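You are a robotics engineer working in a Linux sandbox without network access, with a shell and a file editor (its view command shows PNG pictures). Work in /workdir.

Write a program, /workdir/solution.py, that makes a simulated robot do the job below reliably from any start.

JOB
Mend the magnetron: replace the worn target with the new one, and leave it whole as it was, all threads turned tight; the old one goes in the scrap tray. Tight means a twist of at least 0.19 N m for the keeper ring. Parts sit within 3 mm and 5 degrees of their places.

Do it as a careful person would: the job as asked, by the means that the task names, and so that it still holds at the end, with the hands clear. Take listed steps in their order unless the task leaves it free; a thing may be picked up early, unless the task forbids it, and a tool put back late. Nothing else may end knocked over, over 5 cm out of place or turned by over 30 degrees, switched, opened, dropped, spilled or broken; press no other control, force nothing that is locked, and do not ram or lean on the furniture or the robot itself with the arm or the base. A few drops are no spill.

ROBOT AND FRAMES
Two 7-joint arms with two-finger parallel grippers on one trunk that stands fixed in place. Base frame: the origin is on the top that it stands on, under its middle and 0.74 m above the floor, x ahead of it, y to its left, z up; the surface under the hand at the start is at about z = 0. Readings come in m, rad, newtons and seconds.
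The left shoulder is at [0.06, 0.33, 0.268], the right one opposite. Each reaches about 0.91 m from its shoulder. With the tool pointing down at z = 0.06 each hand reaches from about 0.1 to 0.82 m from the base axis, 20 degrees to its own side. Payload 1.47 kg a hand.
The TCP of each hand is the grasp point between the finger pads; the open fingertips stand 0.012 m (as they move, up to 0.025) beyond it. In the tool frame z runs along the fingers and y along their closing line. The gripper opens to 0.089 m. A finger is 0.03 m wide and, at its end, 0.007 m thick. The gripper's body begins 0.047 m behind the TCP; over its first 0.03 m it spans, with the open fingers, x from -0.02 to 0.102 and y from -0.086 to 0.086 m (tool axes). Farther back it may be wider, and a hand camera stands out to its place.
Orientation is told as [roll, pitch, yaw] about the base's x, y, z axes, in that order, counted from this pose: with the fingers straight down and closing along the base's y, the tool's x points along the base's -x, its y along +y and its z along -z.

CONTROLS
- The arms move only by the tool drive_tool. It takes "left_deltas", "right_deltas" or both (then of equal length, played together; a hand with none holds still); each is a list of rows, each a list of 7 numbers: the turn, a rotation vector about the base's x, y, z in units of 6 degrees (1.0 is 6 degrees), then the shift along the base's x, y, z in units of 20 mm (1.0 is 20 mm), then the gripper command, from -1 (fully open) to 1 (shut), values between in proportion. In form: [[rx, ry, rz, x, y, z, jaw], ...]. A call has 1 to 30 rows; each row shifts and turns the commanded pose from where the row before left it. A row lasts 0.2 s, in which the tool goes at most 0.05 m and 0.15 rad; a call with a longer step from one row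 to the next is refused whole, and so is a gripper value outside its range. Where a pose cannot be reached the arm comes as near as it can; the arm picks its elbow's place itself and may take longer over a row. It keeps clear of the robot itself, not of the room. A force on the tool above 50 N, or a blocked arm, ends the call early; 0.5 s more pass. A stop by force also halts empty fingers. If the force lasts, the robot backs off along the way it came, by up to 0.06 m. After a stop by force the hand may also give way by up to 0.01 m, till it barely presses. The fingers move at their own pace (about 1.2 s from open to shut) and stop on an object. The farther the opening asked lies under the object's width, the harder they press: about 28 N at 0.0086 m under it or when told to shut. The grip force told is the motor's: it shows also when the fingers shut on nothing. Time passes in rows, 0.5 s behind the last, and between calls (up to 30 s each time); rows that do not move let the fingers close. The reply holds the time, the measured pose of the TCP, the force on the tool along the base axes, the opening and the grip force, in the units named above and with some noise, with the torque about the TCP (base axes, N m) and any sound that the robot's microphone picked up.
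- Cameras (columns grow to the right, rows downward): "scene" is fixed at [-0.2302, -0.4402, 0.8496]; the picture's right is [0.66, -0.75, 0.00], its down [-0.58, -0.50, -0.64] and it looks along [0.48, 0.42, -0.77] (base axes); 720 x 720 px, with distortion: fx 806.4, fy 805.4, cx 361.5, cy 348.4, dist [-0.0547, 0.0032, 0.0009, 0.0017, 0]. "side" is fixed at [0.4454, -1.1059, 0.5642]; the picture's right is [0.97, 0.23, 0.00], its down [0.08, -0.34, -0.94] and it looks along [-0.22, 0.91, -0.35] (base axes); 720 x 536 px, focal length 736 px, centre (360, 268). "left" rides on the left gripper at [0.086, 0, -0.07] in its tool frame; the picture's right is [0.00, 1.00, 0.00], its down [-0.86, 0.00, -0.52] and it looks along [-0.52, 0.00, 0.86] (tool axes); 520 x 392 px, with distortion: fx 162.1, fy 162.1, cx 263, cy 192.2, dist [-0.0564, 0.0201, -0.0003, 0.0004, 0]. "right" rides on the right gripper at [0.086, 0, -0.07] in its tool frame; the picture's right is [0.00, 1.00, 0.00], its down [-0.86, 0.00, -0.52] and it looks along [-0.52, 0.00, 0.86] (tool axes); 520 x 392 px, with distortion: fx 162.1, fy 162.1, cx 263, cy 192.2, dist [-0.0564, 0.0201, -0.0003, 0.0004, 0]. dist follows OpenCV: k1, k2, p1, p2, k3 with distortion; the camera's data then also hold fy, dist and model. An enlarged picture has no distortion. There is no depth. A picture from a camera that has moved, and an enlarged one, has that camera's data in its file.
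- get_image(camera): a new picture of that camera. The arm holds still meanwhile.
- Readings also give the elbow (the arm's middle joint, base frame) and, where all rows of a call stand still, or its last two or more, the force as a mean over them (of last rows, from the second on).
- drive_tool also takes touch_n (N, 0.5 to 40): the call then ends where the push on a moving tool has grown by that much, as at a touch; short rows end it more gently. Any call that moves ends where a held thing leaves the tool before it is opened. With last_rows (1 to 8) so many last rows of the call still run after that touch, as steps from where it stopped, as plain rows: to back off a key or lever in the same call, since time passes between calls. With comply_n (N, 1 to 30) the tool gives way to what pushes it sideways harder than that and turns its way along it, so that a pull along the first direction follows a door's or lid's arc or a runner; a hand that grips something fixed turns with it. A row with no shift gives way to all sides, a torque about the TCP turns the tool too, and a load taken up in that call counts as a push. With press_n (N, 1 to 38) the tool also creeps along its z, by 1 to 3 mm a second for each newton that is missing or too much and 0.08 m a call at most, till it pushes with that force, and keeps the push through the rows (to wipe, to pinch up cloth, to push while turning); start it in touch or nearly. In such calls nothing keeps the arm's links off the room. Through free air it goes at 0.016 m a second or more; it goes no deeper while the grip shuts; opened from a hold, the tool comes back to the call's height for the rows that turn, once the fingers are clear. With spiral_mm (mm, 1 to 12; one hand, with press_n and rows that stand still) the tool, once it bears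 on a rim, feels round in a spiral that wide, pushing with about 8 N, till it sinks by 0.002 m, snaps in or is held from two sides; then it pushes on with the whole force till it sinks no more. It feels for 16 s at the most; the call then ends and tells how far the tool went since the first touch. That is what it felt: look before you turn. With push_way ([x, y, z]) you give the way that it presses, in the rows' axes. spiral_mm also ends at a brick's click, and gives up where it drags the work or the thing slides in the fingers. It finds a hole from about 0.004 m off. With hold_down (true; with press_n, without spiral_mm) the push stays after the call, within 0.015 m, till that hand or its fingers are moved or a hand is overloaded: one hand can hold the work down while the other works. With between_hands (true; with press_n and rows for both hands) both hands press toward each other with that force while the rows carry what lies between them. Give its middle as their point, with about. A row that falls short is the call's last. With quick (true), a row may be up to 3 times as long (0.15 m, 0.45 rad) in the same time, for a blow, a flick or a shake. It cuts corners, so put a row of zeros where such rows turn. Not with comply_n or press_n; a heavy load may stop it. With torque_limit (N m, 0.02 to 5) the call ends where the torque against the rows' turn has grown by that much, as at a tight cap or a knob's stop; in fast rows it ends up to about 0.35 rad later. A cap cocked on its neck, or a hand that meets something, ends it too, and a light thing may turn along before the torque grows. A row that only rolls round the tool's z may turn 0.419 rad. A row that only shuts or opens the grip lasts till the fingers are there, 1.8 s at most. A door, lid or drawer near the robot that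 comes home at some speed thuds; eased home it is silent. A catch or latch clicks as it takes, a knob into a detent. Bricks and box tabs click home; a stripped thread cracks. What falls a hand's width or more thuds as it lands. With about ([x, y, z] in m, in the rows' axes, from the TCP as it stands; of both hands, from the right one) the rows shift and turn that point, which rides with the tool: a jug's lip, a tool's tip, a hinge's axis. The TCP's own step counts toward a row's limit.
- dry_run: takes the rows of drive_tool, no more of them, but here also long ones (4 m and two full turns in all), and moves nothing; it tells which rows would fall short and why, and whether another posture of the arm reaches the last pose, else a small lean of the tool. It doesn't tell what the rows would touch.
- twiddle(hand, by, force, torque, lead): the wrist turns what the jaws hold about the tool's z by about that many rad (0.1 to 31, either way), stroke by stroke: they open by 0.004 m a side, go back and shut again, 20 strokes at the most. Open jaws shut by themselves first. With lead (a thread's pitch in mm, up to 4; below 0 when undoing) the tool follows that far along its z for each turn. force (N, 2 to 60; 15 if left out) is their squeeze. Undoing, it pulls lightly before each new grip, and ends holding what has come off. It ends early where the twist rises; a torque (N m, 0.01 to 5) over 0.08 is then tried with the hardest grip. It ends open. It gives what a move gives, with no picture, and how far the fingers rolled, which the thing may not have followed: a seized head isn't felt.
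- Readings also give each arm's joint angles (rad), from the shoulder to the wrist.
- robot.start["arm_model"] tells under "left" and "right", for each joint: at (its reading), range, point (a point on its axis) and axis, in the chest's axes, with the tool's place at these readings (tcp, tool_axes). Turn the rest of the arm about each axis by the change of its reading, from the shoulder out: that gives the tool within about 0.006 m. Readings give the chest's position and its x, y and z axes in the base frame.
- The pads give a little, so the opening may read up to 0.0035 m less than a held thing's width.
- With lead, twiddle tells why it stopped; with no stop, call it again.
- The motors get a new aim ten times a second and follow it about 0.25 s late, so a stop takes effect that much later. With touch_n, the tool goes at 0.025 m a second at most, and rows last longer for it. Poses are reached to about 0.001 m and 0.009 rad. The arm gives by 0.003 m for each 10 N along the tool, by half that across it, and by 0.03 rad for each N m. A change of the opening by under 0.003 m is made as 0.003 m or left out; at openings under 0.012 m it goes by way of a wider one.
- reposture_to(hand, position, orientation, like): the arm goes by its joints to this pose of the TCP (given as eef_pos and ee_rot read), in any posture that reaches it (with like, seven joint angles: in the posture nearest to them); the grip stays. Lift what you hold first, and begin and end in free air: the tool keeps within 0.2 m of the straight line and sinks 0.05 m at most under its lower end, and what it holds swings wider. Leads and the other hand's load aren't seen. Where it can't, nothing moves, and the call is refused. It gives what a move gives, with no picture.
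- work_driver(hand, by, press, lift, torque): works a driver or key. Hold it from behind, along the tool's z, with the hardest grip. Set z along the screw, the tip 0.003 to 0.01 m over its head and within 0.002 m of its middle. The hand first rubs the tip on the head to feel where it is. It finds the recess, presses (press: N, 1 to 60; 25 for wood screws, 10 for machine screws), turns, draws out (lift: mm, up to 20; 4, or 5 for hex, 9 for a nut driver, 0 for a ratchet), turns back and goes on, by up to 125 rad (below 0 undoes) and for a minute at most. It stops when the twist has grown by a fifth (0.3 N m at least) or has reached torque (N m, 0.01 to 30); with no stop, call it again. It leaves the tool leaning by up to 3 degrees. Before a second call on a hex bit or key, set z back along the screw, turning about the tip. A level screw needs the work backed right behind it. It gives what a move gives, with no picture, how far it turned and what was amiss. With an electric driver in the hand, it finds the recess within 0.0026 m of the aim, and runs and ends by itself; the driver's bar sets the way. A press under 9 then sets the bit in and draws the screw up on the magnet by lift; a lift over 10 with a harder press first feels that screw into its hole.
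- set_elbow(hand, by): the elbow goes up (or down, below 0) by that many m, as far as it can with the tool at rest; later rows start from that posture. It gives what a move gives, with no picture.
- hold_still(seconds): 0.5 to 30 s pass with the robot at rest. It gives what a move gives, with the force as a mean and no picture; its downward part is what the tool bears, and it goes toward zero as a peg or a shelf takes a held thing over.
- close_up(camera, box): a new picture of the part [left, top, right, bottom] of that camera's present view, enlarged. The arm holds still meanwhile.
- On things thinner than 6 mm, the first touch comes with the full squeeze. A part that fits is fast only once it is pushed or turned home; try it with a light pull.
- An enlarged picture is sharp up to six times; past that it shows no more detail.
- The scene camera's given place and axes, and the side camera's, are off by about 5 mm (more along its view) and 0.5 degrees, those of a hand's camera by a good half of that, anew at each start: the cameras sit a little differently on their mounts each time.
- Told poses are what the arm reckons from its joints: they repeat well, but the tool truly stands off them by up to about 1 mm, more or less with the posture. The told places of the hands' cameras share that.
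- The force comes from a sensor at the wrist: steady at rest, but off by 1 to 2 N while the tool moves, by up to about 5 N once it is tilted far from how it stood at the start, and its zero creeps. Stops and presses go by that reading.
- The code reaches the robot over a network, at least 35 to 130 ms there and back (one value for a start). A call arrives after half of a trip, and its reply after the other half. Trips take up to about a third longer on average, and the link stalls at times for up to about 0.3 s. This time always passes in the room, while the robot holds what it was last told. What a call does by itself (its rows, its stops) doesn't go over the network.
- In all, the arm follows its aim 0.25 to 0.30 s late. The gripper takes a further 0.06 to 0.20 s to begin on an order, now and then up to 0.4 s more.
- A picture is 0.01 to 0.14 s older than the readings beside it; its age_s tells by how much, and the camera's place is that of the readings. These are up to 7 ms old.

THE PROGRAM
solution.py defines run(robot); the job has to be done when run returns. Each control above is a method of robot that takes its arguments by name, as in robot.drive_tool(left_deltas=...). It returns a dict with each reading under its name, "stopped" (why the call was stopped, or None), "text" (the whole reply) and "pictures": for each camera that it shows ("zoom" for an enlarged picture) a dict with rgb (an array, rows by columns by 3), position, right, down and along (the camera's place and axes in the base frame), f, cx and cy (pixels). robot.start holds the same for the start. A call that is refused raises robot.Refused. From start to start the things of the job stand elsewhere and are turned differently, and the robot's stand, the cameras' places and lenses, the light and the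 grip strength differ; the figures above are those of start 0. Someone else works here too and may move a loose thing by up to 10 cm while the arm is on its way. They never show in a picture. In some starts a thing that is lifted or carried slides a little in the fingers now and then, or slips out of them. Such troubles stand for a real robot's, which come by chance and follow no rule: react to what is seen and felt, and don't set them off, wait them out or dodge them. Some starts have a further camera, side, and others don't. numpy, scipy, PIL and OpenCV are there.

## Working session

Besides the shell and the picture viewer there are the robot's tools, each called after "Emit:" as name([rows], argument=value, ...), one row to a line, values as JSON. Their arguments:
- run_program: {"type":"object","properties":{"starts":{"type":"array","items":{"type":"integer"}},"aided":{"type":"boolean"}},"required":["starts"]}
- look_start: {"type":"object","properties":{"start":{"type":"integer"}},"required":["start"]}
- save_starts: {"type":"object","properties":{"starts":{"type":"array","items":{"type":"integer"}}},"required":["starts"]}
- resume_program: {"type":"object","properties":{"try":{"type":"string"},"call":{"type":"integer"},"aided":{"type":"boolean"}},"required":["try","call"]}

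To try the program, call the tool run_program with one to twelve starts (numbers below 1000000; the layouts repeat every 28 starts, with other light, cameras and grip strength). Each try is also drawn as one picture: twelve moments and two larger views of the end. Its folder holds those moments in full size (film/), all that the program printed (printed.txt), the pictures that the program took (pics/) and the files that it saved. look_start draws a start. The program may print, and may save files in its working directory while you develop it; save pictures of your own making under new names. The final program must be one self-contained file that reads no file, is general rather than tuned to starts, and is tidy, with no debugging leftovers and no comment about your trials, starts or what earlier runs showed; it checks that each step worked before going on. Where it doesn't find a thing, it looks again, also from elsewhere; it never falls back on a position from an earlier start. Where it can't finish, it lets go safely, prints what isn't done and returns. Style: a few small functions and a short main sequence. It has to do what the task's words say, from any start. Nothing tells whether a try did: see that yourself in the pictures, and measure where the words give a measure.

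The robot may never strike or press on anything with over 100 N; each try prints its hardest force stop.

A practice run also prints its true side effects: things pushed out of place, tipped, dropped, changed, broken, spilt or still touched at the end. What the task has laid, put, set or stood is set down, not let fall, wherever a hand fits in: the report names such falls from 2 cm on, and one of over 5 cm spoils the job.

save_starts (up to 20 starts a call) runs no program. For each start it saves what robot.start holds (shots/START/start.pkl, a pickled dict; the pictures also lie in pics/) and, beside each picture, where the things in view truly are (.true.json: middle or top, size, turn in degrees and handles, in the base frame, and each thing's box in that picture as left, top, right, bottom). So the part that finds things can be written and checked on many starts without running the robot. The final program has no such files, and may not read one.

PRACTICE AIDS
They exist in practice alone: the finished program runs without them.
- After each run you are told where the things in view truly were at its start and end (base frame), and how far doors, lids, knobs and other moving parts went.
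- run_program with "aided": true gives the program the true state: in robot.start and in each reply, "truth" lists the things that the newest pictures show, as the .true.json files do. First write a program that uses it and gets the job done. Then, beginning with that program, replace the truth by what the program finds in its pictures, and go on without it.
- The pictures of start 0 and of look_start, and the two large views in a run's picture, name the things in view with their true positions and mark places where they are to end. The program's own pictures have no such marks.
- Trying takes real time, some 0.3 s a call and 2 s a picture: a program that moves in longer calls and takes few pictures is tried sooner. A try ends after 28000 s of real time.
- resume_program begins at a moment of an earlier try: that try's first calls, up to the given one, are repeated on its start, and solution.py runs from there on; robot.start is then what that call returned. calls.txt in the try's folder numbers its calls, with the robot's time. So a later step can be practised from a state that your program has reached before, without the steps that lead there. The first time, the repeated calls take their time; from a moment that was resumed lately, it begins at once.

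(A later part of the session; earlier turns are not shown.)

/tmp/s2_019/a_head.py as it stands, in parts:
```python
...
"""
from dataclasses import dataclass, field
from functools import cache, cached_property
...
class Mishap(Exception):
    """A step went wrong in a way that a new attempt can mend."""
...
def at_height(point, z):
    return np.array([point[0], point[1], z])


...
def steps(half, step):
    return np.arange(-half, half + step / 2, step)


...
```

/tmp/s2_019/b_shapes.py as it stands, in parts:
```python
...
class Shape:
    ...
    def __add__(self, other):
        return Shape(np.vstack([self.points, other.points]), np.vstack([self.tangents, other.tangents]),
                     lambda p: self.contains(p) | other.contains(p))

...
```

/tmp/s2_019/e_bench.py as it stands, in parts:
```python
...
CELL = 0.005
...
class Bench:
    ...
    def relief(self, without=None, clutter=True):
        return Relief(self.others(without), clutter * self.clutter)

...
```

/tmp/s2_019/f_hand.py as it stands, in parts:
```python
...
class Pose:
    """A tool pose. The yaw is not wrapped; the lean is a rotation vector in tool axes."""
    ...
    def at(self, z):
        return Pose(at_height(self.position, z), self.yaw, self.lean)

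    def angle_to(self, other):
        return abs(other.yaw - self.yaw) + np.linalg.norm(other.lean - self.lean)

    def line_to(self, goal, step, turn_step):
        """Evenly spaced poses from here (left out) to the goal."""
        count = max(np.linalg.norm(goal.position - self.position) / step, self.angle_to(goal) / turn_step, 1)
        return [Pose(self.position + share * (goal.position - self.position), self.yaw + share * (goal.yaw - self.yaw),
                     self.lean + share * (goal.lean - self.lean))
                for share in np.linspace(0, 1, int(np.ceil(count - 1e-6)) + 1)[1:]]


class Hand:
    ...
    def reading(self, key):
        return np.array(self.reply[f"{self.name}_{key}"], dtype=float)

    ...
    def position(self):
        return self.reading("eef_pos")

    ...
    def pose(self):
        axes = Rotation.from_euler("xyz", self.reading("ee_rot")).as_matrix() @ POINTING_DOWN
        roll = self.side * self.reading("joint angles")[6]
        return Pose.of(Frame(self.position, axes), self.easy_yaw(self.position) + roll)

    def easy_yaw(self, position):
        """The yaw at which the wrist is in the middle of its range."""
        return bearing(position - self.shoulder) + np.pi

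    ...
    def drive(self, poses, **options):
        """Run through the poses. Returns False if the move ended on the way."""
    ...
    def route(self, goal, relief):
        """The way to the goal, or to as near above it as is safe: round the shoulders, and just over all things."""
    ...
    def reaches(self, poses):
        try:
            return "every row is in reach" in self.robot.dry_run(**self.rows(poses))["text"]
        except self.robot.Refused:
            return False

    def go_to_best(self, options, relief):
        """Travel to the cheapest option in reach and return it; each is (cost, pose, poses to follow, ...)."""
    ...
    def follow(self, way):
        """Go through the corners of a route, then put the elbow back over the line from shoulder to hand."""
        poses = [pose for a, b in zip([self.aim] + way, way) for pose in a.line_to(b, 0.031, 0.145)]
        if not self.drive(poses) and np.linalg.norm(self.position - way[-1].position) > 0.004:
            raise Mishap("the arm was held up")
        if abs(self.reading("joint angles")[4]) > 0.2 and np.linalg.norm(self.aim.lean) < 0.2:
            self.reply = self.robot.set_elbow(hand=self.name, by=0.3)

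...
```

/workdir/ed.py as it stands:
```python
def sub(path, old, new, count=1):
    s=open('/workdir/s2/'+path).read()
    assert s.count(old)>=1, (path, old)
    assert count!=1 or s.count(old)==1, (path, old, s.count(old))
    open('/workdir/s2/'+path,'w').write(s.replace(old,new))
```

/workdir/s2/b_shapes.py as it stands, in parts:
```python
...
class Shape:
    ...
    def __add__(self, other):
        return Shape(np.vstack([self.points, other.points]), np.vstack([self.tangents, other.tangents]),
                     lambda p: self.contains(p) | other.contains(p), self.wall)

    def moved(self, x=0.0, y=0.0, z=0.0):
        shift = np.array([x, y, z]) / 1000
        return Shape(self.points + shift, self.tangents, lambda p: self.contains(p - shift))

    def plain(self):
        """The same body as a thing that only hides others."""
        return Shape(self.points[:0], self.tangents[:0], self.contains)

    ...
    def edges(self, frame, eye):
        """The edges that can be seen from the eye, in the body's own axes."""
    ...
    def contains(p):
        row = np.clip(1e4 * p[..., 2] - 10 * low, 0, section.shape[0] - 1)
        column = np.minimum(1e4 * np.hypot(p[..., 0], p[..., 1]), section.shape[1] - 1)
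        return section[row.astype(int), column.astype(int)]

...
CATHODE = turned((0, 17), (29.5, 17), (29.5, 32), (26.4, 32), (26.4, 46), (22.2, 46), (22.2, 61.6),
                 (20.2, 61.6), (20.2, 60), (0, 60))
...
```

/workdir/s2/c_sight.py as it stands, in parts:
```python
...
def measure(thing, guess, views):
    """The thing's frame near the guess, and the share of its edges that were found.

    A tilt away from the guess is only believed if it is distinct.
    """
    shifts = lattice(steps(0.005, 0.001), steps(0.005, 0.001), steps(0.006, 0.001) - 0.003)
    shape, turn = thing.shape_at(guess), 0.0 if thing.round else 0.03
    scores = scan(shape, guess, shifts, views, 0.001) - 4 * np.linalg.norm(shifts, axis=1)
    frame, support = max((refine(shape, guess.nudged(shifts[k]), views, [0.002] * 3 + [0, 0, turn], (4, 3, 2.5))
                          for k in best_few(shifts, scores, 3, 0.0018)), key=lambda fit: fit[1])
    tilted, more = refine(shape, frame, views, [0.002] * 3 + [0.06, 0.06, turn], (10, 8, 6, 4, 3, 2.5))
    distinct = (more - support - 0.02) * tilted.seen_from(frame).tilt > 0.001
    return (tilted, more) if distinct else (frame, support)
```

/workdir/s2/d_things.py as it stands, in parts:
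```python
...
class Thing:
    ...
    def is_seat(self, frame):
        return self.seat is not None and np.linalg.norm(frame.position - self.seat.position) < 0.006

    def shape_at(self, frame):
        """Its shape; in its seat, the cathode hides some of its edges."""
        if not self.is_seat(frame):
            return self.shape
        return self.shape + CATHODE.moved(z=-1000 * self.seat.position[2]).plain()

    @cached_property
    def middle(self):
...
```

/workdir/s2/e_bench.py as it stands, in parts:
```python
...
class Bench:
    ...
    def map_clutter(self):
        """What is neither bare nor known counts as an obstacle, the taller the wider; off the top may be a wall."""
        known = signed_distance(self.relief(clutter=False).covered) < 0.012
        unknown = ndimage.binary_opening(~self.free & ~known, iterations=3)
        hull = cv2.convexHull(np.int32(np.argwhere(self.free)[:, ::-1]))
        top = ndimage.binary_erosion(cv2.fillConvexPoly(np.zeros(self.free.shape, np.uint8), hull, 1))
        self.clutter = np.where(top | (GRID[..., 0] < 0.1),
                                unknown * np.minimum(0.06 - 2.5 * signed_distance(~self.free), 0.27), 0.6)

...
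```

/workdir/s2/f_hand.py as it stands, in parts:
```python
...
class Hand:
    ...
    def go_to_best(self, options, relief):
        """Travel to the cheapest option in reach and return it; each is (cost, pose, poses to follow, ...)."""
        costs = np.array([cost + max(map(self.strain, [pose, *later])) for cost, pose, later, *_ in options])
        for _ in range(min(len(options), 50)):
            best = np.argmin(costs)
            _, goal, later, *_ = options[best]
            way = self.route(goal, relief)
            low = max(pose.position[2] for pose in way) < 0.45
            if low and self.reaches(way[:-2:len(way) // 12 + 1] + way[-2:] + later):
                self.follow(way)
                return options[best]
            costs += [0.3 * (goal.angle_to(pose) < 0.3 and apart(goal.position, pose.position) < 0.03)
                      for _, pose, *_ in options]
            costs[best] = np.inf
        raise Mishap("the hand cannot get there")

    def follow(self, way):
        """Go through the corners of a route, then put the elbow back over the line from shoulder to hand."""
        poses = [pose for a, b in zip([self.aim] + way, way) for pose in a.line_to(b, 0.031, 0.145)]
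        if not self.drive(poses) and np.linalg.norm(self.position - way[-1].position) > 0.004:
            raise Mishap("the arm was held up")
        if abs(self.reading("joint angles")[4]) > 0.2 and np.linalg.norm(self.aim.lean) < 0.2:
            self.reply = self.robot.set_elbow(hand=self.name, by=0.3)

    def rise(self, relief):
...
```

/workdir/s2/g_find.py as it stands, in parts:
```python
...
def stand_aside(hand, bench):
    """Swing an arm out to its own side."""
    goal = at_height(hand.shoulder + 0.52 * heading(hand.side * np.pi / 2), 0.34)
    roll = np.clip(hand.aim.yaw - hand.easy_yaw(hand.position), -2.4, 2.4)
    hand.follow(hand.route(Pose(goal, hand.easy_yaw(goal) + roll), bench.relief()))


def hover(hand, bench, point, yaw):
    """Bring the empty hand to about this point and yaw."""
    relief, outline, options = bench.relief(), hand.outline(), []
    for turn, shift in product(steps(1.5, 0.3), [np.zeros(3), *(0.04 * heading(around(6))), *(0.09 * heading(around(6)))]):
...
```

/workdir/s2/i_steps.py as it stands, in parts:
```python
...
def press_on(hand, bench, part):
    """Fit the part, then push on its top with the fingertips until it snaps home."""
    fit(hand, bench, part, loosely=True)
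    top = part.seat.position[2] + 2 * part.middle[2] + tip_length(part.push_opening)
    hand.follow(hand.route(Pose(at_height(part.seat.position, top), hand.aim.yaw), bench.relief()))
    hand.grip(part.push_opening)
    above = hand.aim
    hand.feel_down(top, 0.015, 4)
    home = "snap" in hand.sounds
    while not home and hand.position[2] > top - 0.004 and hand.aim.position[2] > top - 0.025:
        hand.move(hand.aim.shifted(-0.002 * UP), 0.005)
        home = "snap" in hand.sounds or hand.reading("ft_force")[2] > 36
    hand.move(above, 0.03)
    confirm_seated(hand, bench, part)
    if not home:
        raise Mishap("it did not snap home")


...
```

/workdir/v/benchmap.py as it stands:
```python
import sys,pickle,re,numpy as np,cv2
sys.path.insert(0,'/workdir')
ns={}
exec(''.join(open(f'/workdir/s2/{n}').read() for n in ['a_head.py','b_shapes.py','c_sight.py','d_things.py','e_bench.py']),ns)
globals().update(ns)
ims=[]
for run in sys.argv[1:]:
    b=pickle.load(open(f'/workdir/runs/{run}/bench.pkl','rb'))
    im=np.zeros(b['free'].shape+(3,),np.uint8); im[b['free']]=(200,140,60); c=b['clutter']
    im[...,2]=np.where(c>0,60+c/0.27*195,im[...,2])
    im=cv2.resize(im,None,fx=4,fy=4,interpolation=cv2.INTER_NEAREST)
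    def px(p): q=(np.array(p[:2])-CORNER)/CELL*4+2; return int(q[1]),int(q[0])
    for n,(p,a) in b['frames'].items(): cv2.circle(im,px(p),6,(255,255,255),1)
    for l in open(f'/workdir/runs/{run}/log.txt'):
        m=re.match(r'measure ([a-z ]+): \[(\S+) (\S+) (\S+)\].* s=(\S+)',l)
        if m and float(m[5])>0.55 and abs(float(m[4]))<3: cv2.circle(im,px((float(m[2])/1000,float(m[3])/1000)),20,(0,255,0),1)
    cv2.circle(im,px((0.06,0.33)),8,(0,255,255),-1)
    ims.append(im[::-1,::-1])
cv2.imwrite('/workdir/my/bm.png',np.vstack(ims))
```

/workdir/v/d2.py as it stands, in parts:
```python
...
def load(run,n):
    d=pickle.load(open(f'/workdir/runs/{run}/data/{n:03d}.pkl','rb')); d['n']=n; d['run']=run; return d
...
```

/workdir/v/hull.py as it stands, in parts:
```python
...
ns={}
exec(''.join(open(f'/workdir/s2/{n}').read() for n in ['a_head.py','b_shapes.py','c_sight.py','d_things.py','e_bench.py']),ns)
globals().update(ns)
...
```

```bash
cd /workdir && cat > /tmp/ed3.py <<'EOF'
import sys; sys.path.insert(0,'/workdir')
from ed import sub
sub('b_shapes.py','''other.contains(p), self.wall)''','''other.contains(p))''')
sub('d_things.py','''    def shape_at(self, frame):
        """Its shape; in its seat, the cathode hides some of its edges."""
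        if not self.is_seat(frame):
            return self.shape
        return self.shape + CATHODE.moved(z=-1000 * self.seat.position[2]).plain()

''','')
sub('c_sight.py','thing.shape_at(guess), 0.0','thing.shape, 0.0')
sub('e_bench.py','''        """What is neither bare nor known counts as an obstacle, the taller the wider; off the top may be a wall."""''',
'''        """What is neither bare nor known counts as an obstacle, the taller the wider.

        Off the top may be a wall, whose upstand looks like more of the top.
        """''')
sub('e_bench.py','''        top = ndimage.binary_erosion(cv2.fillConvexPoly(np.zeros(self.free.shape, np.uint8), hull, 1))
''','''        top = cv2.fillConvexPoly(np.zeros(self.free.shape, np.uint8), hull, 1)
        top = ndimage.binary_erosion(top, np.ones((2 * round(0.11 / CELL) + 1, 3)))
''')
sub('f_hand.py','''            if low and self.reaches(way[:-2:len(way) // 12 + 1] + way[-2:] + later):
                self.follow(way)
                return options[best]''','''            if low and self.reaches(way[:-2:len(way) // 12 + 1] + way[-2:] + later) and self.follow(way):
                return options[best]''')
sub('f_hand.py','''        """Go through the corners of a route, then put the elbow back over the line from shoulder to hand."""
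        poses = [pose for a, b in zip([self.aim] + way, way) for pose in a.line_to(b, 0.031, 0.145)]
        if not self.drive(poses) and np.linalg.norm(self.position - way[-1].position) > 0.004:
            raise Mishap("the arm was held up")
        if abs(self.reading("joint angles")[4]) > 0.2 and np.linalg.norm(self.aim.lean) < 0.2:
            self.reply = self.robot.set_elbow(hand=self.name, by=0.3)
''','''        """Go along a route, then put the elbow back up. Returns False if the arm fell short."""
        poses = [pose for a, b in zip([self.aim] + way, way) for pose in a.line_to(b, 0.031, 0.145)]
        arrived = self.drive(poses) or np.linalg.norm(self.position - way[-1].position) < 0.004
        if not arrived and self.reply["stopped"]:
            raise Mishap("the arm was held up")
        if abs(self.reading("joint angles")[4]) > 0.2 and np.linalg.norm(self.aim.lean) < 0.2:
            self.reply = self.robot.set_elbow(hand=self.name, by=0.3)
        return arrived
''')
sub('g_find.py','''    """Swing an arm out to its own side."""''','''    """Swing the idle right arm out to its side, and turn the bulge of its shoulder away from the work."""''')
sub('g_find.py','''    hand.follow(hand.route(Pose(goal, hand.easy_yaw(goal) + roll), bench.relief()))
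''','''    hand.follow(hand.route(Pose(goal, hand.easy_yaw(goal) + roll), bench.relief()))
    with suppress(hand.robot.Refused):
        hand.robot.reposture_to(hand=hand.name, position=hand.position.tolist(),
                                orientation=hand.reading("ee_rot").tolist(),
                                like=[1.3, -0.2, -2.8, *hand.reading("joint angles")[3:].tolist()])
''')
sub('a_head.py','from dataclasses import','from contextlib import suppress\nfrom dataclasses import')
sub('i_steps.py','''    hand.follow(hand.route(Pose(at_height(part.seat.position, top), hand.aim.yaw), bench.relief()))
''','''    pushes = [Pose(at_height(part.seat.position, top), hand.aim.yaw + turn) for turn in steps(3, 0.3)]
    hand.go_to_best([(0.1 * hand.aim.angle_to(pose), pose, [pose.at(top - 0.01)]) for pose in pushes], bench.relief())
''')
EOF
python /tmp/ed3.py; sh build2.sh dev; python v/hull.py 019_start16 019_start4 019_start15 019_start12 018_start0 018_start6; grep -n -A4 'chose.*\|slipped' runs/019_start18/log.txt | grep -n -i 'thud\|left the tool' | cut -c1-300
```

```text
1374 solution.py
```

Emit:
run_program(starts=[16,4,19,20,22,24,25,26,27,7,21,2], aided=true)

```text
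start 16: the program ran to its end; ended at 744 s after 494 calls; force stops 0; side effects: none; picture: runs/022_start16/film.png
truly, at the start (base frame, m): new target middle [0.207, -0.378, 0.029], turned -82.0 degrees; chimney middle [0.16, -0.17, 0.087], turned -90.0 degrees; ground shield middle [0.16, -0.17, 0.057], turned -90.0 degrees; shutter middle [0.16, -0.195, 0.116], turned -90.0 degrees; head scrap top [0.165, 0.03, 0.004], turned -90.0 degrees; leaflet middle [0.355, -0.364, 0.133], turned -90.0 degrees; target stand middle [0.207, -0.378, 0.013], turned -82.0 degrees; glove box middle [0.465, 0.25, 0.035], turned -86.0 degrees; wash bottle middle [0.467, -0.736, 0.115], turned 60.0 degrees
truly, at the end (base frame, m): new target middle [0.16, -0.17, 0.063], turned -3.0 degrees; chimney middle [0.16, -0.171, 0.087], turned -90.0 degrees; ground shield middle [0.16, -0.17, 0.057], turned -89.0 degrees; shutter middle [0.16, -0.195, 0.116], turned -89.0 degrees; worn target middle [0.166, 0.027, 0.007], turned -89.0 degrees; head scrap top [0.165, 0.03, 0.004], turned -90.0 degrees; scrap tray middle [0.165, 0.03, 0.013], turned -90.0 degrees; target stand middle [0.207, -0.378, 0.013], turned -82.0 degrees; leaflet middle [0.386, -0.364, 0.133], turned -98.0 degrees
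The magnetron is mended.

start 4: the program ran to its end; ended at 718 s after 523 calls; force stops 0; side effects: none; picture: runs/022_start4/film.png
truly, at the start (base frame, m): new target middle [0.309, -0.196, 0.029], turned -99.0 degrees; chimney middle [0.21, -0.12, 0.087], turned -90.0 degrees; ground shield middle [0.21, -0.12, 0.057], turned -90.0 degrees; shutter middle [0.21, -0.145, 0.116], turned -90.0 degrees; wash bottle middle [0.517, -0.686, 0.115], turned 60.0 degrees; leaflet middle [0.505, -0.276, 0.133], turned -88.0 degrees; glove box middle [0.515, 0.3, 0.035], turned -86.0 degrees; scrap tray middle [0.215, 0.08, 0.013], turned -90.0 degrees; target stand middle [0.309, -0.196, 0.013], turned -99.0 degrees
truly, at the end (base frame, m): new target middle [0.21, -0.12, 0.063], turned -101.0 degrees; chimney middle [0.211, -0.12, 0.087], turned -89.0 degrees; ground shield middle [0.21, -0.12, 0.057], turned -89.0 degrees; shutter middle [0.21, -0.145, 0.116], turned -90.0 degrees; worn target middle [0.217, 0.082, 0.007], turned -90.0 degrees; head scrap top [0.215, 0.08, 0.004], turned -90.0 degrees; target stand middle [0.309, -0.196, 0.013], turned -99.0 degrees; scrap tray middle [0.215, 0.08, 0.013], turned -90.0 degrees; leaflet middle [0.505, -0.276, 0.133], turned -88.0 degrees
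shutter: it slipped out of the fingers
The magnetron is mended.

start 19: the program ran to its end; ended at 765 s after 514 calls; force stops 0; side effects: none; picture: runs/022_start19/film.png
truly, at the start (base frame, m): new target middle [0.218, 0.105, 0.029], turned -115.0 degrees; chimney middle [0.26, 0.23, 0.087], turned -90.0 degrees; ground shield middle [0.26, 0.23, 0.057], turned -90.0 degrees; shutter middle [0.26, 0.205, 0.116], turned -90.0 degrees; head scrap top [0.265, 0.43, 0.004], turned -90.0 degrees; leaflet middle [0.471, 0.242, 0.133], turned -91.0 degrees; target stand middle [0.218, 0.105, 0.013], turned -115.0 degrees; scrap tray middle [0.265, 0.43, 0.013], turned -90.0 degrees; glove box middle [0.565, 0.65, 0.035], turned -86.0 degrees
truly, at the end (base frame, m): new target middle [0.26, 0.23, 0.063], turned -117.0 degrees; chimney middle [0.26, 0.23, 0.087], turned -90.0 degrees; ground shield middle [0.26, 0.23, 0.057], turned -93.0 degrees; shutter middle [0.26, 0.205, 0.116], turned -90.0 degrees; worn target middle [0.269, 0.427, 0.007], turned -90.0 degrees; head scrap top [0.265, 0.43, 0.004], turned -90.0 degrees; leaflet middle [0.471, 0.242, 0.133], turned -91.0 degrees; target stand middle [0.218, 0.105, 0.013], turned -115.0 degrees; scrap tray middle [0.265, 0.43, 0.013], turned -90.0 degrees
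shutter: it slipped out of the fingers
The magnetron is mended.

start 20: the program ran to its end; ended at 805 s after 555 calls; force stops 0; side effects: none; picture: runs/022_start20/film.png
truly, at the start (base frame, m): new target middle [0.112, 0.123, 0.029], turned -69.0 degrees; chimney middle [0.26, 0.23, 0.087], turned -90.0 degrees; ground shield middle [0.26, 0.23, 0.057], turned -90.0 degrees; shutter middle [0.26, 0.205, 0.116], turned -90.0 degrees; head scrap top [0.265, 0.43, 0.004], turned -90.0 degrees; leaflet middle [0.452, 0.245, 0.133], turned -89.0 degrees; scrap tray middle [0.265, 0.43, 0.013], turned -90.0 degrees; glove box middle [0.565, 0.65, 0.035], turned -86.0 degrees; target stand middle [0.112, 0.123, 0.013], turned -69.0 degrees
truly, at the end (base frame, m): new target middle [0.26, 0.23, 0.063], turned -72.0 degrees; chimney middle [0.26, 0.229, 0.087], turned -90.0 degrees; ground shield middle [0.26, 0.23, 0.057], turned -90.0 degrees; shutter middle [0.26, 0.205, 0.116], turned -90.0 degrees; worn target middle [0.267, 0.428, 0.007], turned -110.0 degrees; head scrap top [0.265, 0.43, 0.004], turned -90.0 degrees; leaflet middle [0.452, 0.245, 0.133], turned -89.0 degrees; target stand middle [0.112, 0.123, 0.013], turned -69.0 degrees; scrap tray middle [0.265, 0.43, 0.013], turned -90.0 degrees
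The magnetron is mended.

start 22: the program ran to its end; ended at 743 s after 512 calls; force stops 0; side effects: none; picture: runs/022_start22/film.png
truly, at the start (base frame, m): new target middle [0.219, 0.087, 0.029], turned -83.0 degrees; chimney middle [0.26, 0.23, 0.087], turned -90.0 degrees; ground shield middle [0.26, 0.23, 0.057], turned -90.0 degrees; shutter middle [0.26, 0.205, 0.116], turned -90.0 degrees; head scrap top [0.265, 0.43, 0.004], turned -90.0 degrees; leaflet middle [0.512, 0.023, 0.133], turned -70.0 degrees; scrap tray middle [0.265, 0.43, 0.013], turned -90.0 degrees; target stand middle [0.219, 0.087, 0.013], turned -83.0 degrees; glove box middle [0.565, 0.65, 0.035], turned -86.0 degrees
truly, at the end (base frame, m): new target middle [0.26, 0.23, 0.063], turned -86.0 degrees; chimney middle [0.26, 0.229, 0.087], turned -90.0 degrees; ground shield middle [0.26, 0.23, 0.057], turned -90.0 degrees; shutter middle [0.26, 0.205, 0.116], turned -90.0 degrees; worn target middle [0.266, 0.432, 0.007], turned -90.0 degrees; head scrap top [0.265, 0.43, 0.004], turned -90.0 degrees; target stand middle [0.219, 0.087, 0.013], turned -83.0 degrees; scrap tray middle [0.265, 0.43, 0.013], turned -90.0 degrees; leaflet middle [0.512, 0.023, 0.133], turned -70.0 degrees
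The magnetron is mended.

start 24: the program ran to its end; ended at 678 s after 476 calls; force stops 0; side effects: none; picture: runs/022_start24/film.png
truly, at the start (base frame, m): new target middle [0.204, -0.223, 0.029], turned -74.0 degrees; chimney middle [0.21, -0.02, 0.087], turned -90.0 degrees; ground shield middle [0.21, -0.02, 0.057], turned -90.0 degrees; shutter middle [0.21, -0.045, 0.116], turned -90.0 degrees; head scrap top [0.215, 0.18, 0.004], turned -90.0 degrees; leaflet middle [0.502, -0.203, 0.133], turned -99.0 degrees; scrap tray middle [0.215, 0.18, 0.013], turned -90.0 degrees; target stand middle [0.204, -0.223, 0.013], turned -74.0 degrees; glove box middle [0.515, 0.4, 0.035], turned -86.0 degrees
truly, at the end (base frame, m): new target middle [0.21, -0.02, 0.063], turned -75.0 degrees; chimney middle [0.21, -0.021, 0.087], turned -90.0 degrees; ground shield middle [0.21, -0.02, 0.057], turned -90.0 degrees; shutter middle [0.21, -0.045, 0.116], turned -90.0 degrees; worn target middle [0.217, 0.181, 0.007], turned -91.0 degrees; head scrap top [0.215, 0.18, 0.004], turned -90.0 degrees; target stand middle [0.204, -0.223, 0.013], turned -74.0 degrees; scrap tray middle [0.215, 0.18, 0.013], turned -90.0 degrees; leaflet middle [0.502, -0.203, 0.133], turned -99.0 degrees
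The magnetron is mended.

start 25: the program ran to its end; ended at 742 s after 517 calls; force stops 0; side effects: none; picture: runs/022_start25/film.png
truly, at the start (base frame, m): new target middle [0.173, -0.001, 0.029], turned -100.0 degrees; chimney middle [0.26, 0.13, 0.087], turned -90.0 degrees; ground shield middle [0.26, 0.13, 0.057], turned -90.0 degrees; shutter middle [0.26, 0.105, 0.116], turned -90.0 degrees; head scrap top [0.265, 0.33, 0.004], turned -90.0 degrees; leaflet middle [0.5, -0.004, 0.133], turned -71.0 degrees; target stand middle [0.173, -0.001, 0.013], turned -100.0 degrees; scrap tray middle [0.265, 0.33, 0.013], turned -90.0 degrees; glove box middle [0.565, 0.55, 0.035], turned -86.0 degrees
truly, at the end (base frame, m): new target middle [0.26, 0.13, 0.063], turned -97.0 degrees; chimney middle [0.26, 0.129, 0.087], turned -90.0 degrees; ground shield middle [0.26, 0.13, 0.057], turned -90.0 degrees; shutter middle [0.259, 0.104, 0.116], turned -89.0 degrees; worn target middle [0.266, 0.331, 0.007], turned -90.0 degrees; head scrap top [0.265, 0.33, 0.004], turned -90.0 degrees; target stand middle [0.173, -0.001, 0.013], turned -100.0 degrees; leaflet middle [0.508, -0.005, 0.133], turned -73.0 degrees; scrap tray middle [0.265, 0.33, 0.013], turned -90.0 degrees
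new target: it does not sit in its place
The magnetron is mended.

start 26: the program ran to its end; ended at 732 s after 531 calls; force stops 0; side effects: none; picture: runs/022_start26/film.png
truly, at the start (base frame, m): new target middle [0.093, -0.137, 0.029], turned -69.0 degrees; chimney middle [0.21, 0.03, 0.087], turned -90.0 degrees; ground shield middle [0.21, 0.03, 0.057], turned -90.0 degrees; shutter middle [0.21, 0.005, 0.116], turned -90.0 degrees; head scrap top [0.215, 0.23, 0.004], turned -90.0 degrees; leaflet middle [0.528, 0.028, 0.133], turned -93.0 degrees; scrap tray middle [0.215, 0.23, 0.013], turned -90.0 degrees; glove box middle [0.515, 0.45, 0.035], turned -86.0 degrees; target stand middle [0.093, -0.137, 0.013], turned -69.0 degrees
truly, at the end (base frame, m): new target middle [0.21, 0.03, 0.063], turned -70.0 degrees; chimney middle [0.21, 0.029, 0.087], turned -91.0 degrees; ground shield middle [0.21, 0.03, 0.057], turned -90.0 degrees; shutter middle [0.21, 0.004, 0.116], turned -89.0 degrees; worn target middle [0.215, 0.23, 0.007], turned -90.0 degrees; head scrap top [0.215, 0.23, 0.004], turned -90.0 degrees; target stand middle [0.093, -0.137, 0.013], turned -69.0 degrees; scrap tray middle [0.215, 0.23, 0.013], turned -90.0 degrees; leaflet middle [0.528, 0.028, 0.133], turned -93.0 degrees
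new target: it does not sit in its place
The magnetron is mended.

start 27: the program ran to its end; ended at 736 s after 504 calls; force stops 0; side effects: none; picture: runs/022_start27/film.png
truly, at the start (base frame, m): new target middle [0.096, -0.135, 0.029], turned -59.0 degrees; chimney middle [0.21, -0.07, 0.087], turned -90.0 degrees; ground shield middle [0.21, -0.07, 0.057], turned -90.0 degrees; shutter middle [0.21, -0.095, 0.116], turned -90.0 degrees; head scrap top [0.215, 0.13, 0.004], turned -90.0 degrees; leaflet middle [0.501, -0.057, 0.133], turned -91.0 degrees; scrap tray middle [0.215, 0.13, 0.013], turned -90.0 degrees; target stand middle [0.096, -0.135, 0.013], turned -59.0 degrees; glove box middle [0.515, 0.35, 0.035], turned -86.0 degrees
truly, at the end (base frame, m): new target middle [0.21, -0.07, 0.063], turned -57.0 degrees; chimney middle [0.21, -0.07, 0.087], turned -84.0 degrees; ground shield middle [0.21, -0.07, 0.057], turned -90.0 degrees; shutter middle [0.21, -0.095, 0.116], turned -90.0 degrees; worn target middle [0.216, 0.131, 0.007], turned -90.0 degrees; head scrap top [0.215, 0.13, 0.004], turned -90.0 degrees; target stand middle [0.096, -0.135, 0.013], turned -59.0 degrees; leaflet middle [0.501, -0.057, 0.133], turned -91.0 degrees; scrap tray middle [0.215, 0.13, 0.013], turned -90.0 degrees
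The magnetron is mended.

start 7: the program ran to its end; ended at 735 s after 496 calls; force stops 0; side effects: none; picture: runs/022_start7/film.png
truly, at the start (base frame, m): new target middle [0.242, -0.319, 0.029], turned -110.0 degrees; chimney middle [0.21, -0.12, 0.087], turned -90.0 degrees; ground shield middle [0.21, -0.12, 0.057], turned -90.0 degrees; shutter middle [0.21, -0.145, 0.116], turned -90.0 degrees; head scrap top [0.215, 0.08, 0.004], turned -90.0 degrees; leaflet middle [0.457, -0.358, 0.133], turned -70.0 degrees; wash bottle middle [0.517, -0.686, 0.115], turned 60.0 degrees; target stand middle [0.242, -0.319, 0.013], turned -110.0 degrees; scrap tray middle [0.215, 0.08, 0.013], turned -90.0 degrees
truly, at the end (base frame, m): new target middle [0.21, -0.12, 0.063], turned -109.0 degrees; chimney middle [0.21, -0.12, 0.087], turned -90.0 degrees; ground shield middle [0.21, -0.12, 0.057], turned -90.0 degrees; shutter middle [0.21, -0.145, 0.116], turned -90.0 degrees; worn target middle [0.215, 0.08, 0.007], turned -90.0 degrees; head scrap top [0.215, 0.08, 0.004], turned -90.0 degrees; target stand middle [0.242, -0.319, 0.013], turned -110.0 degrees; scrap tray middle [0.215, 0.08, 0.013], turned -90.0 degrees; leaflet middle [0.465, -0.361, 0.133], turned -72.0 degrees
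new target: it does not sit in its place
The magnetron is mended.

start 21: the program ran to its end; ended at 726 s after 508 calls; force stops 0; side effects: none; picture: runs/022_start21/film.png
truly, at the start (base frame, m): new target middle [0.173, -0.243, 0.029], turned -114.0 degrees; chimney middle [0.21, -0.02, 0.087], turned -90.0 degrees; ground shield middle [0.21, -0.02, 0.057], turned -90.0 degrees; shutter middle [0.21, -0.045, 0.116], turned -90.0 degrees; head scrap top [0.215, 0.18, 0.004], turned -90.0 degrees; leaflet middle [0.541, -0.138, 0.133], turned -89.0 degrees; target stand middle [0.173, -0.243, 0.013], turned -114.0 degrees
truly, at the end (base frame, m): new target middle [0.21, -0.02, 0.063], turned -116.0 degrees; chimney middle [0.21, -0.02, 0.087], turned -83.0 degrees; ground shield middle [0.21, -0.02, 0.057], turned -91.0 degrees; shutter middle [0.21, -0.045, 0.116], turned -90.0 degrees; worn target middle [0.217, 0.181, 0.007], turned -90.0 degrees; head scrap top [0.215, 0.18, 0.004], turned -90.0 degrees; target stand middle [0.173, -0.243, 0.013], turned -114.0 degrees; scrap tray middle [0.215, 0.18, 0.013], turned -90.0 degrees; leaflet middle [0.541, -0.138, 0.133], turned -89.0 degrees
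The magnetron is mended.

start 2: the program ran to its end; ended at 714 s after 492 calls; force stops 0; side effects: none; picture: runs/022_start2/film.png
truly, at the start (base frame, m): new target middle [0.07, -0.175, 0.029], turned -68.0 degrees; chimney middle [0.21, -0.02, 0.087], turned -90.0 degrees; ground shield middle [0.21, -0.02, 0.057], turned -90.0 degrees; shutter middle [0.21, -0.045, 0.116], turned -90.0 degrees; head scrap top [0.215, 0.18, 0.004], turned -90.0 degrees; leaflet middle [0.505, -0.057, 0.133], turned -103.0 degrees; scrap tray middle [0.215, 0.18, 0.013], turned -90.0 degrees; glove box middle [0.515, 0.4, 0.035], turned -86.0 degrees
truly, at the end (base frame, m): new target middle [0.21, -0.02, 0.063], turned -67.0 degrees; chimney middle [0.211, -0.02, 0.087], turned -89.0 degrees; ground shield middle [0.21, -0.02, 0.057], turned -90.0 degrees; shutter middle [0.211, -0.046, 0.116], turned -91.0 degrees; worn target middle [0.218, 0.181, 0.007], turned -90.0 degrees; head scrap top [0.215, 0.18, 0.004], turned -90.0 degrees; target stand middle [0.07, -0.175, 0.013], turned -68.0 degrees; leaflet middle [0.505, -0.057, 0.133], turned -103.0 degrees; scrap tray middle [0.215, 0.18, 0.013], turned -90.0 degrees
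The magnetron is mended.
```

```bash
cd /workdir && cat > v/moved.py <<'EOF'
import sys,pickle,glob,numpy as np
for run in sys.argv[1:]:
    last={}
    for f in sorted(glob.glob(f'/workdir/runs/{run}/data/*.pkl')):
        d=pickle.load(open(f,'rb'))
        for t in d['truth'] or []:
            if t['name'] in ('leaflet','glove box','wash bottle','target stand','scrap tray'):
                key=(t.get('centre'),t['yaw']); old=last.get(t['name'])
                if old and old[0]!=key: print(run,t['name'],old[0],'pic',old[1],'->',key,'pic',f[-7:-4],d['tag'])
                last[t['name']]=(key,f[-7:-4])
EOF
python v/moved.py 022_start16 022_start25 022_start7 019_start18; python v/benchmap.py 022_start16 022_start25 022_start7; for s in 25 26 7; do grep -B1 'confirm_seated Mishap' runs/022_start$s/log.txt | cut -c1-200; done
```

```text
022_start16 leaflet ([0.355, -0.364, 0.133], -90.0) pic 017 -> ([0.384, -0.364, 0.133], -97.0) pic 018 take_off chimney park put check_hold
022_start16 leaflet ([0.384, -0.364, 0.133], -97.0) pic 054 -> ([0.386, -0.364, 0.133], -98.0) pic 055 fit chimney pick approach
022_start25 leaflet ([0.5, -0.004, 0.133], -71.0) pic 021 -> ([0.506, -0.005, 0.133], -72.0) pic 022 take_off ground shield park put check_hold
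022_start25 leaflet ([0.506, -0.005, 0.133], -72.0) pic 052 -> ([0.508, -0.005, 0.133], -73.0) pic 053 press_on ground shield fit pick approach
022_start7 leaflet ([0.457, -0.358, 0.133], -70.0) pic 064 -> ([0.465, -0.361, 0.133], -72.0) pic 065 press_on shutter fit pick approach
019_start18 leaflet ([0.519, -0.087, 0.133], -86.0) pic 025 -> ([0.52, -0.088, 0.133], -86.0) pic 032 take_off keeper ring pick check_hold
measure new target: [260.2 129.7 60.8] tilt 2.2 turn -0.3 s=0.62 d=(0.1 -0.1 -0.5) | true [0.26, 0.13, 0.063] z[0.06, 0.066] yaw -97.0 tilt 0
!! confirm_seated Mishap it does not sit in its place
measure new target: [209.7 30.1 61.7] tilt 0.0 turn 0.4 s=0.54 d=(-0.1 -0.8 0.4) | true [0.21, 0.03, 0.063] z[0.06, 0.066] yaw -70.0 tilt 0
!! confirm_seated Mishap it does not sit in its place
measure new target: [210.3 -121.0 60.7] tilt 2.2 turn -0.0 s=0.61 d=(-0.3 -0.5 -0.6) | true [0.21, -0.12, 0.063] z[0.06, 0.066] yaw -109.0 tilt 0
!! confirm_seated Mishap it does not sit in its place
```

```bash
cd /workdir && between(){ awk -v a="pic $2\$" -v b="pic $3\$" '$0~a{p=1} p{print} $0~b{exit}' runs/$1/log.txt | sed 's/head pan, tilt: [^]]*]//' | cut -c1-260; echo; }; between 022_start16 17 18; between 022_start25 21 22; between 022_start7 64 65
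```

```text
   #75 pic 17
measure chimney: [159.2 -170.0 94.2] tilt 0.1 turn -0.7 s=0.80 d=(-0.4 -0.2 -0.2) | true [0.159, -0.17, 0.106] z[0.094, 0.118] yaw -90.0 tilt 0
== take_off chimney > park
== take_off chimney > park > put
   #77 128.0 drive 17 p=[0.4251, -0.029, 0.0617] r=[-0.002, -0.004, 1.906] F=[0.5, 0.2, -0.5] T=[-0.03, 0.07, -0.01] w=0.0519 g=27.3  
chose cost 0.30 strain 0.01 of 108 at [ 0.4253 -0.0294  0.0287] yaw 1.91 lean [ 0. -0.  0.]
== take_off chimney > park > put > check_hold
   #78 pic 18

   #94 pic 21
measure ground shield: [259.5 130.4 82.5] tilt 0.0 turn -0.3 s=0.85 d=(-0.8 0.6 0.1) | true [0.26, 0.13, 0.108] z[0.083, 0.133] yaw -90.0 tilt 0
== take_off ground shield > park
== take_off ground shield > park > put
   #96 167.6 drive 15 p=[0.4154, 0.3245, 0.0771] r=[-0.002, 0.0, 2.438] F=[-0.2, -0.2, -2.1] T=[0.03, -0.03, 0.0] w=0.0587 g=27.6  
chose cost 0.00 strain 0.01 of 108 at [0.4153 0.3243 0.0442] yaw 2.44 lean [ 0. -0. -0.]
== take_off ground shield > park > put > check_hold
   #97 pic 22

   #456 pic 64
measure chimney: [210.2 -120.7 75.1] tilt 0.0 turn -0.0 s=0.76 d=(-0.4 -0.2 -1.2) | true [0.21, -0.12, 0.087] z[0.075, 0.099] yaw -90.0 tilt 0
== empty_hand
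== press_on shutter
== press_on shutter > fit
== press_on shutter > fit > pick
== press_on shutter > fit > pick > approach
   #458 685.5 drive 16 p=[0.375, -0.0718, 0.0734] r=[-0.005, -0.007, -3.133] F=[-0.1, -0.6, -0.4] T=[0.07, 0.01, -0.02] w=0.0331 g=0.1  
chose cost 0.01 strain 0.02 of 95 at [ 0.3753 -0.0722  0.0418] yaw 3.14 lean [ 0. -0. -0.] [3.142 0.    0.   ]
   #459 pic 65
```

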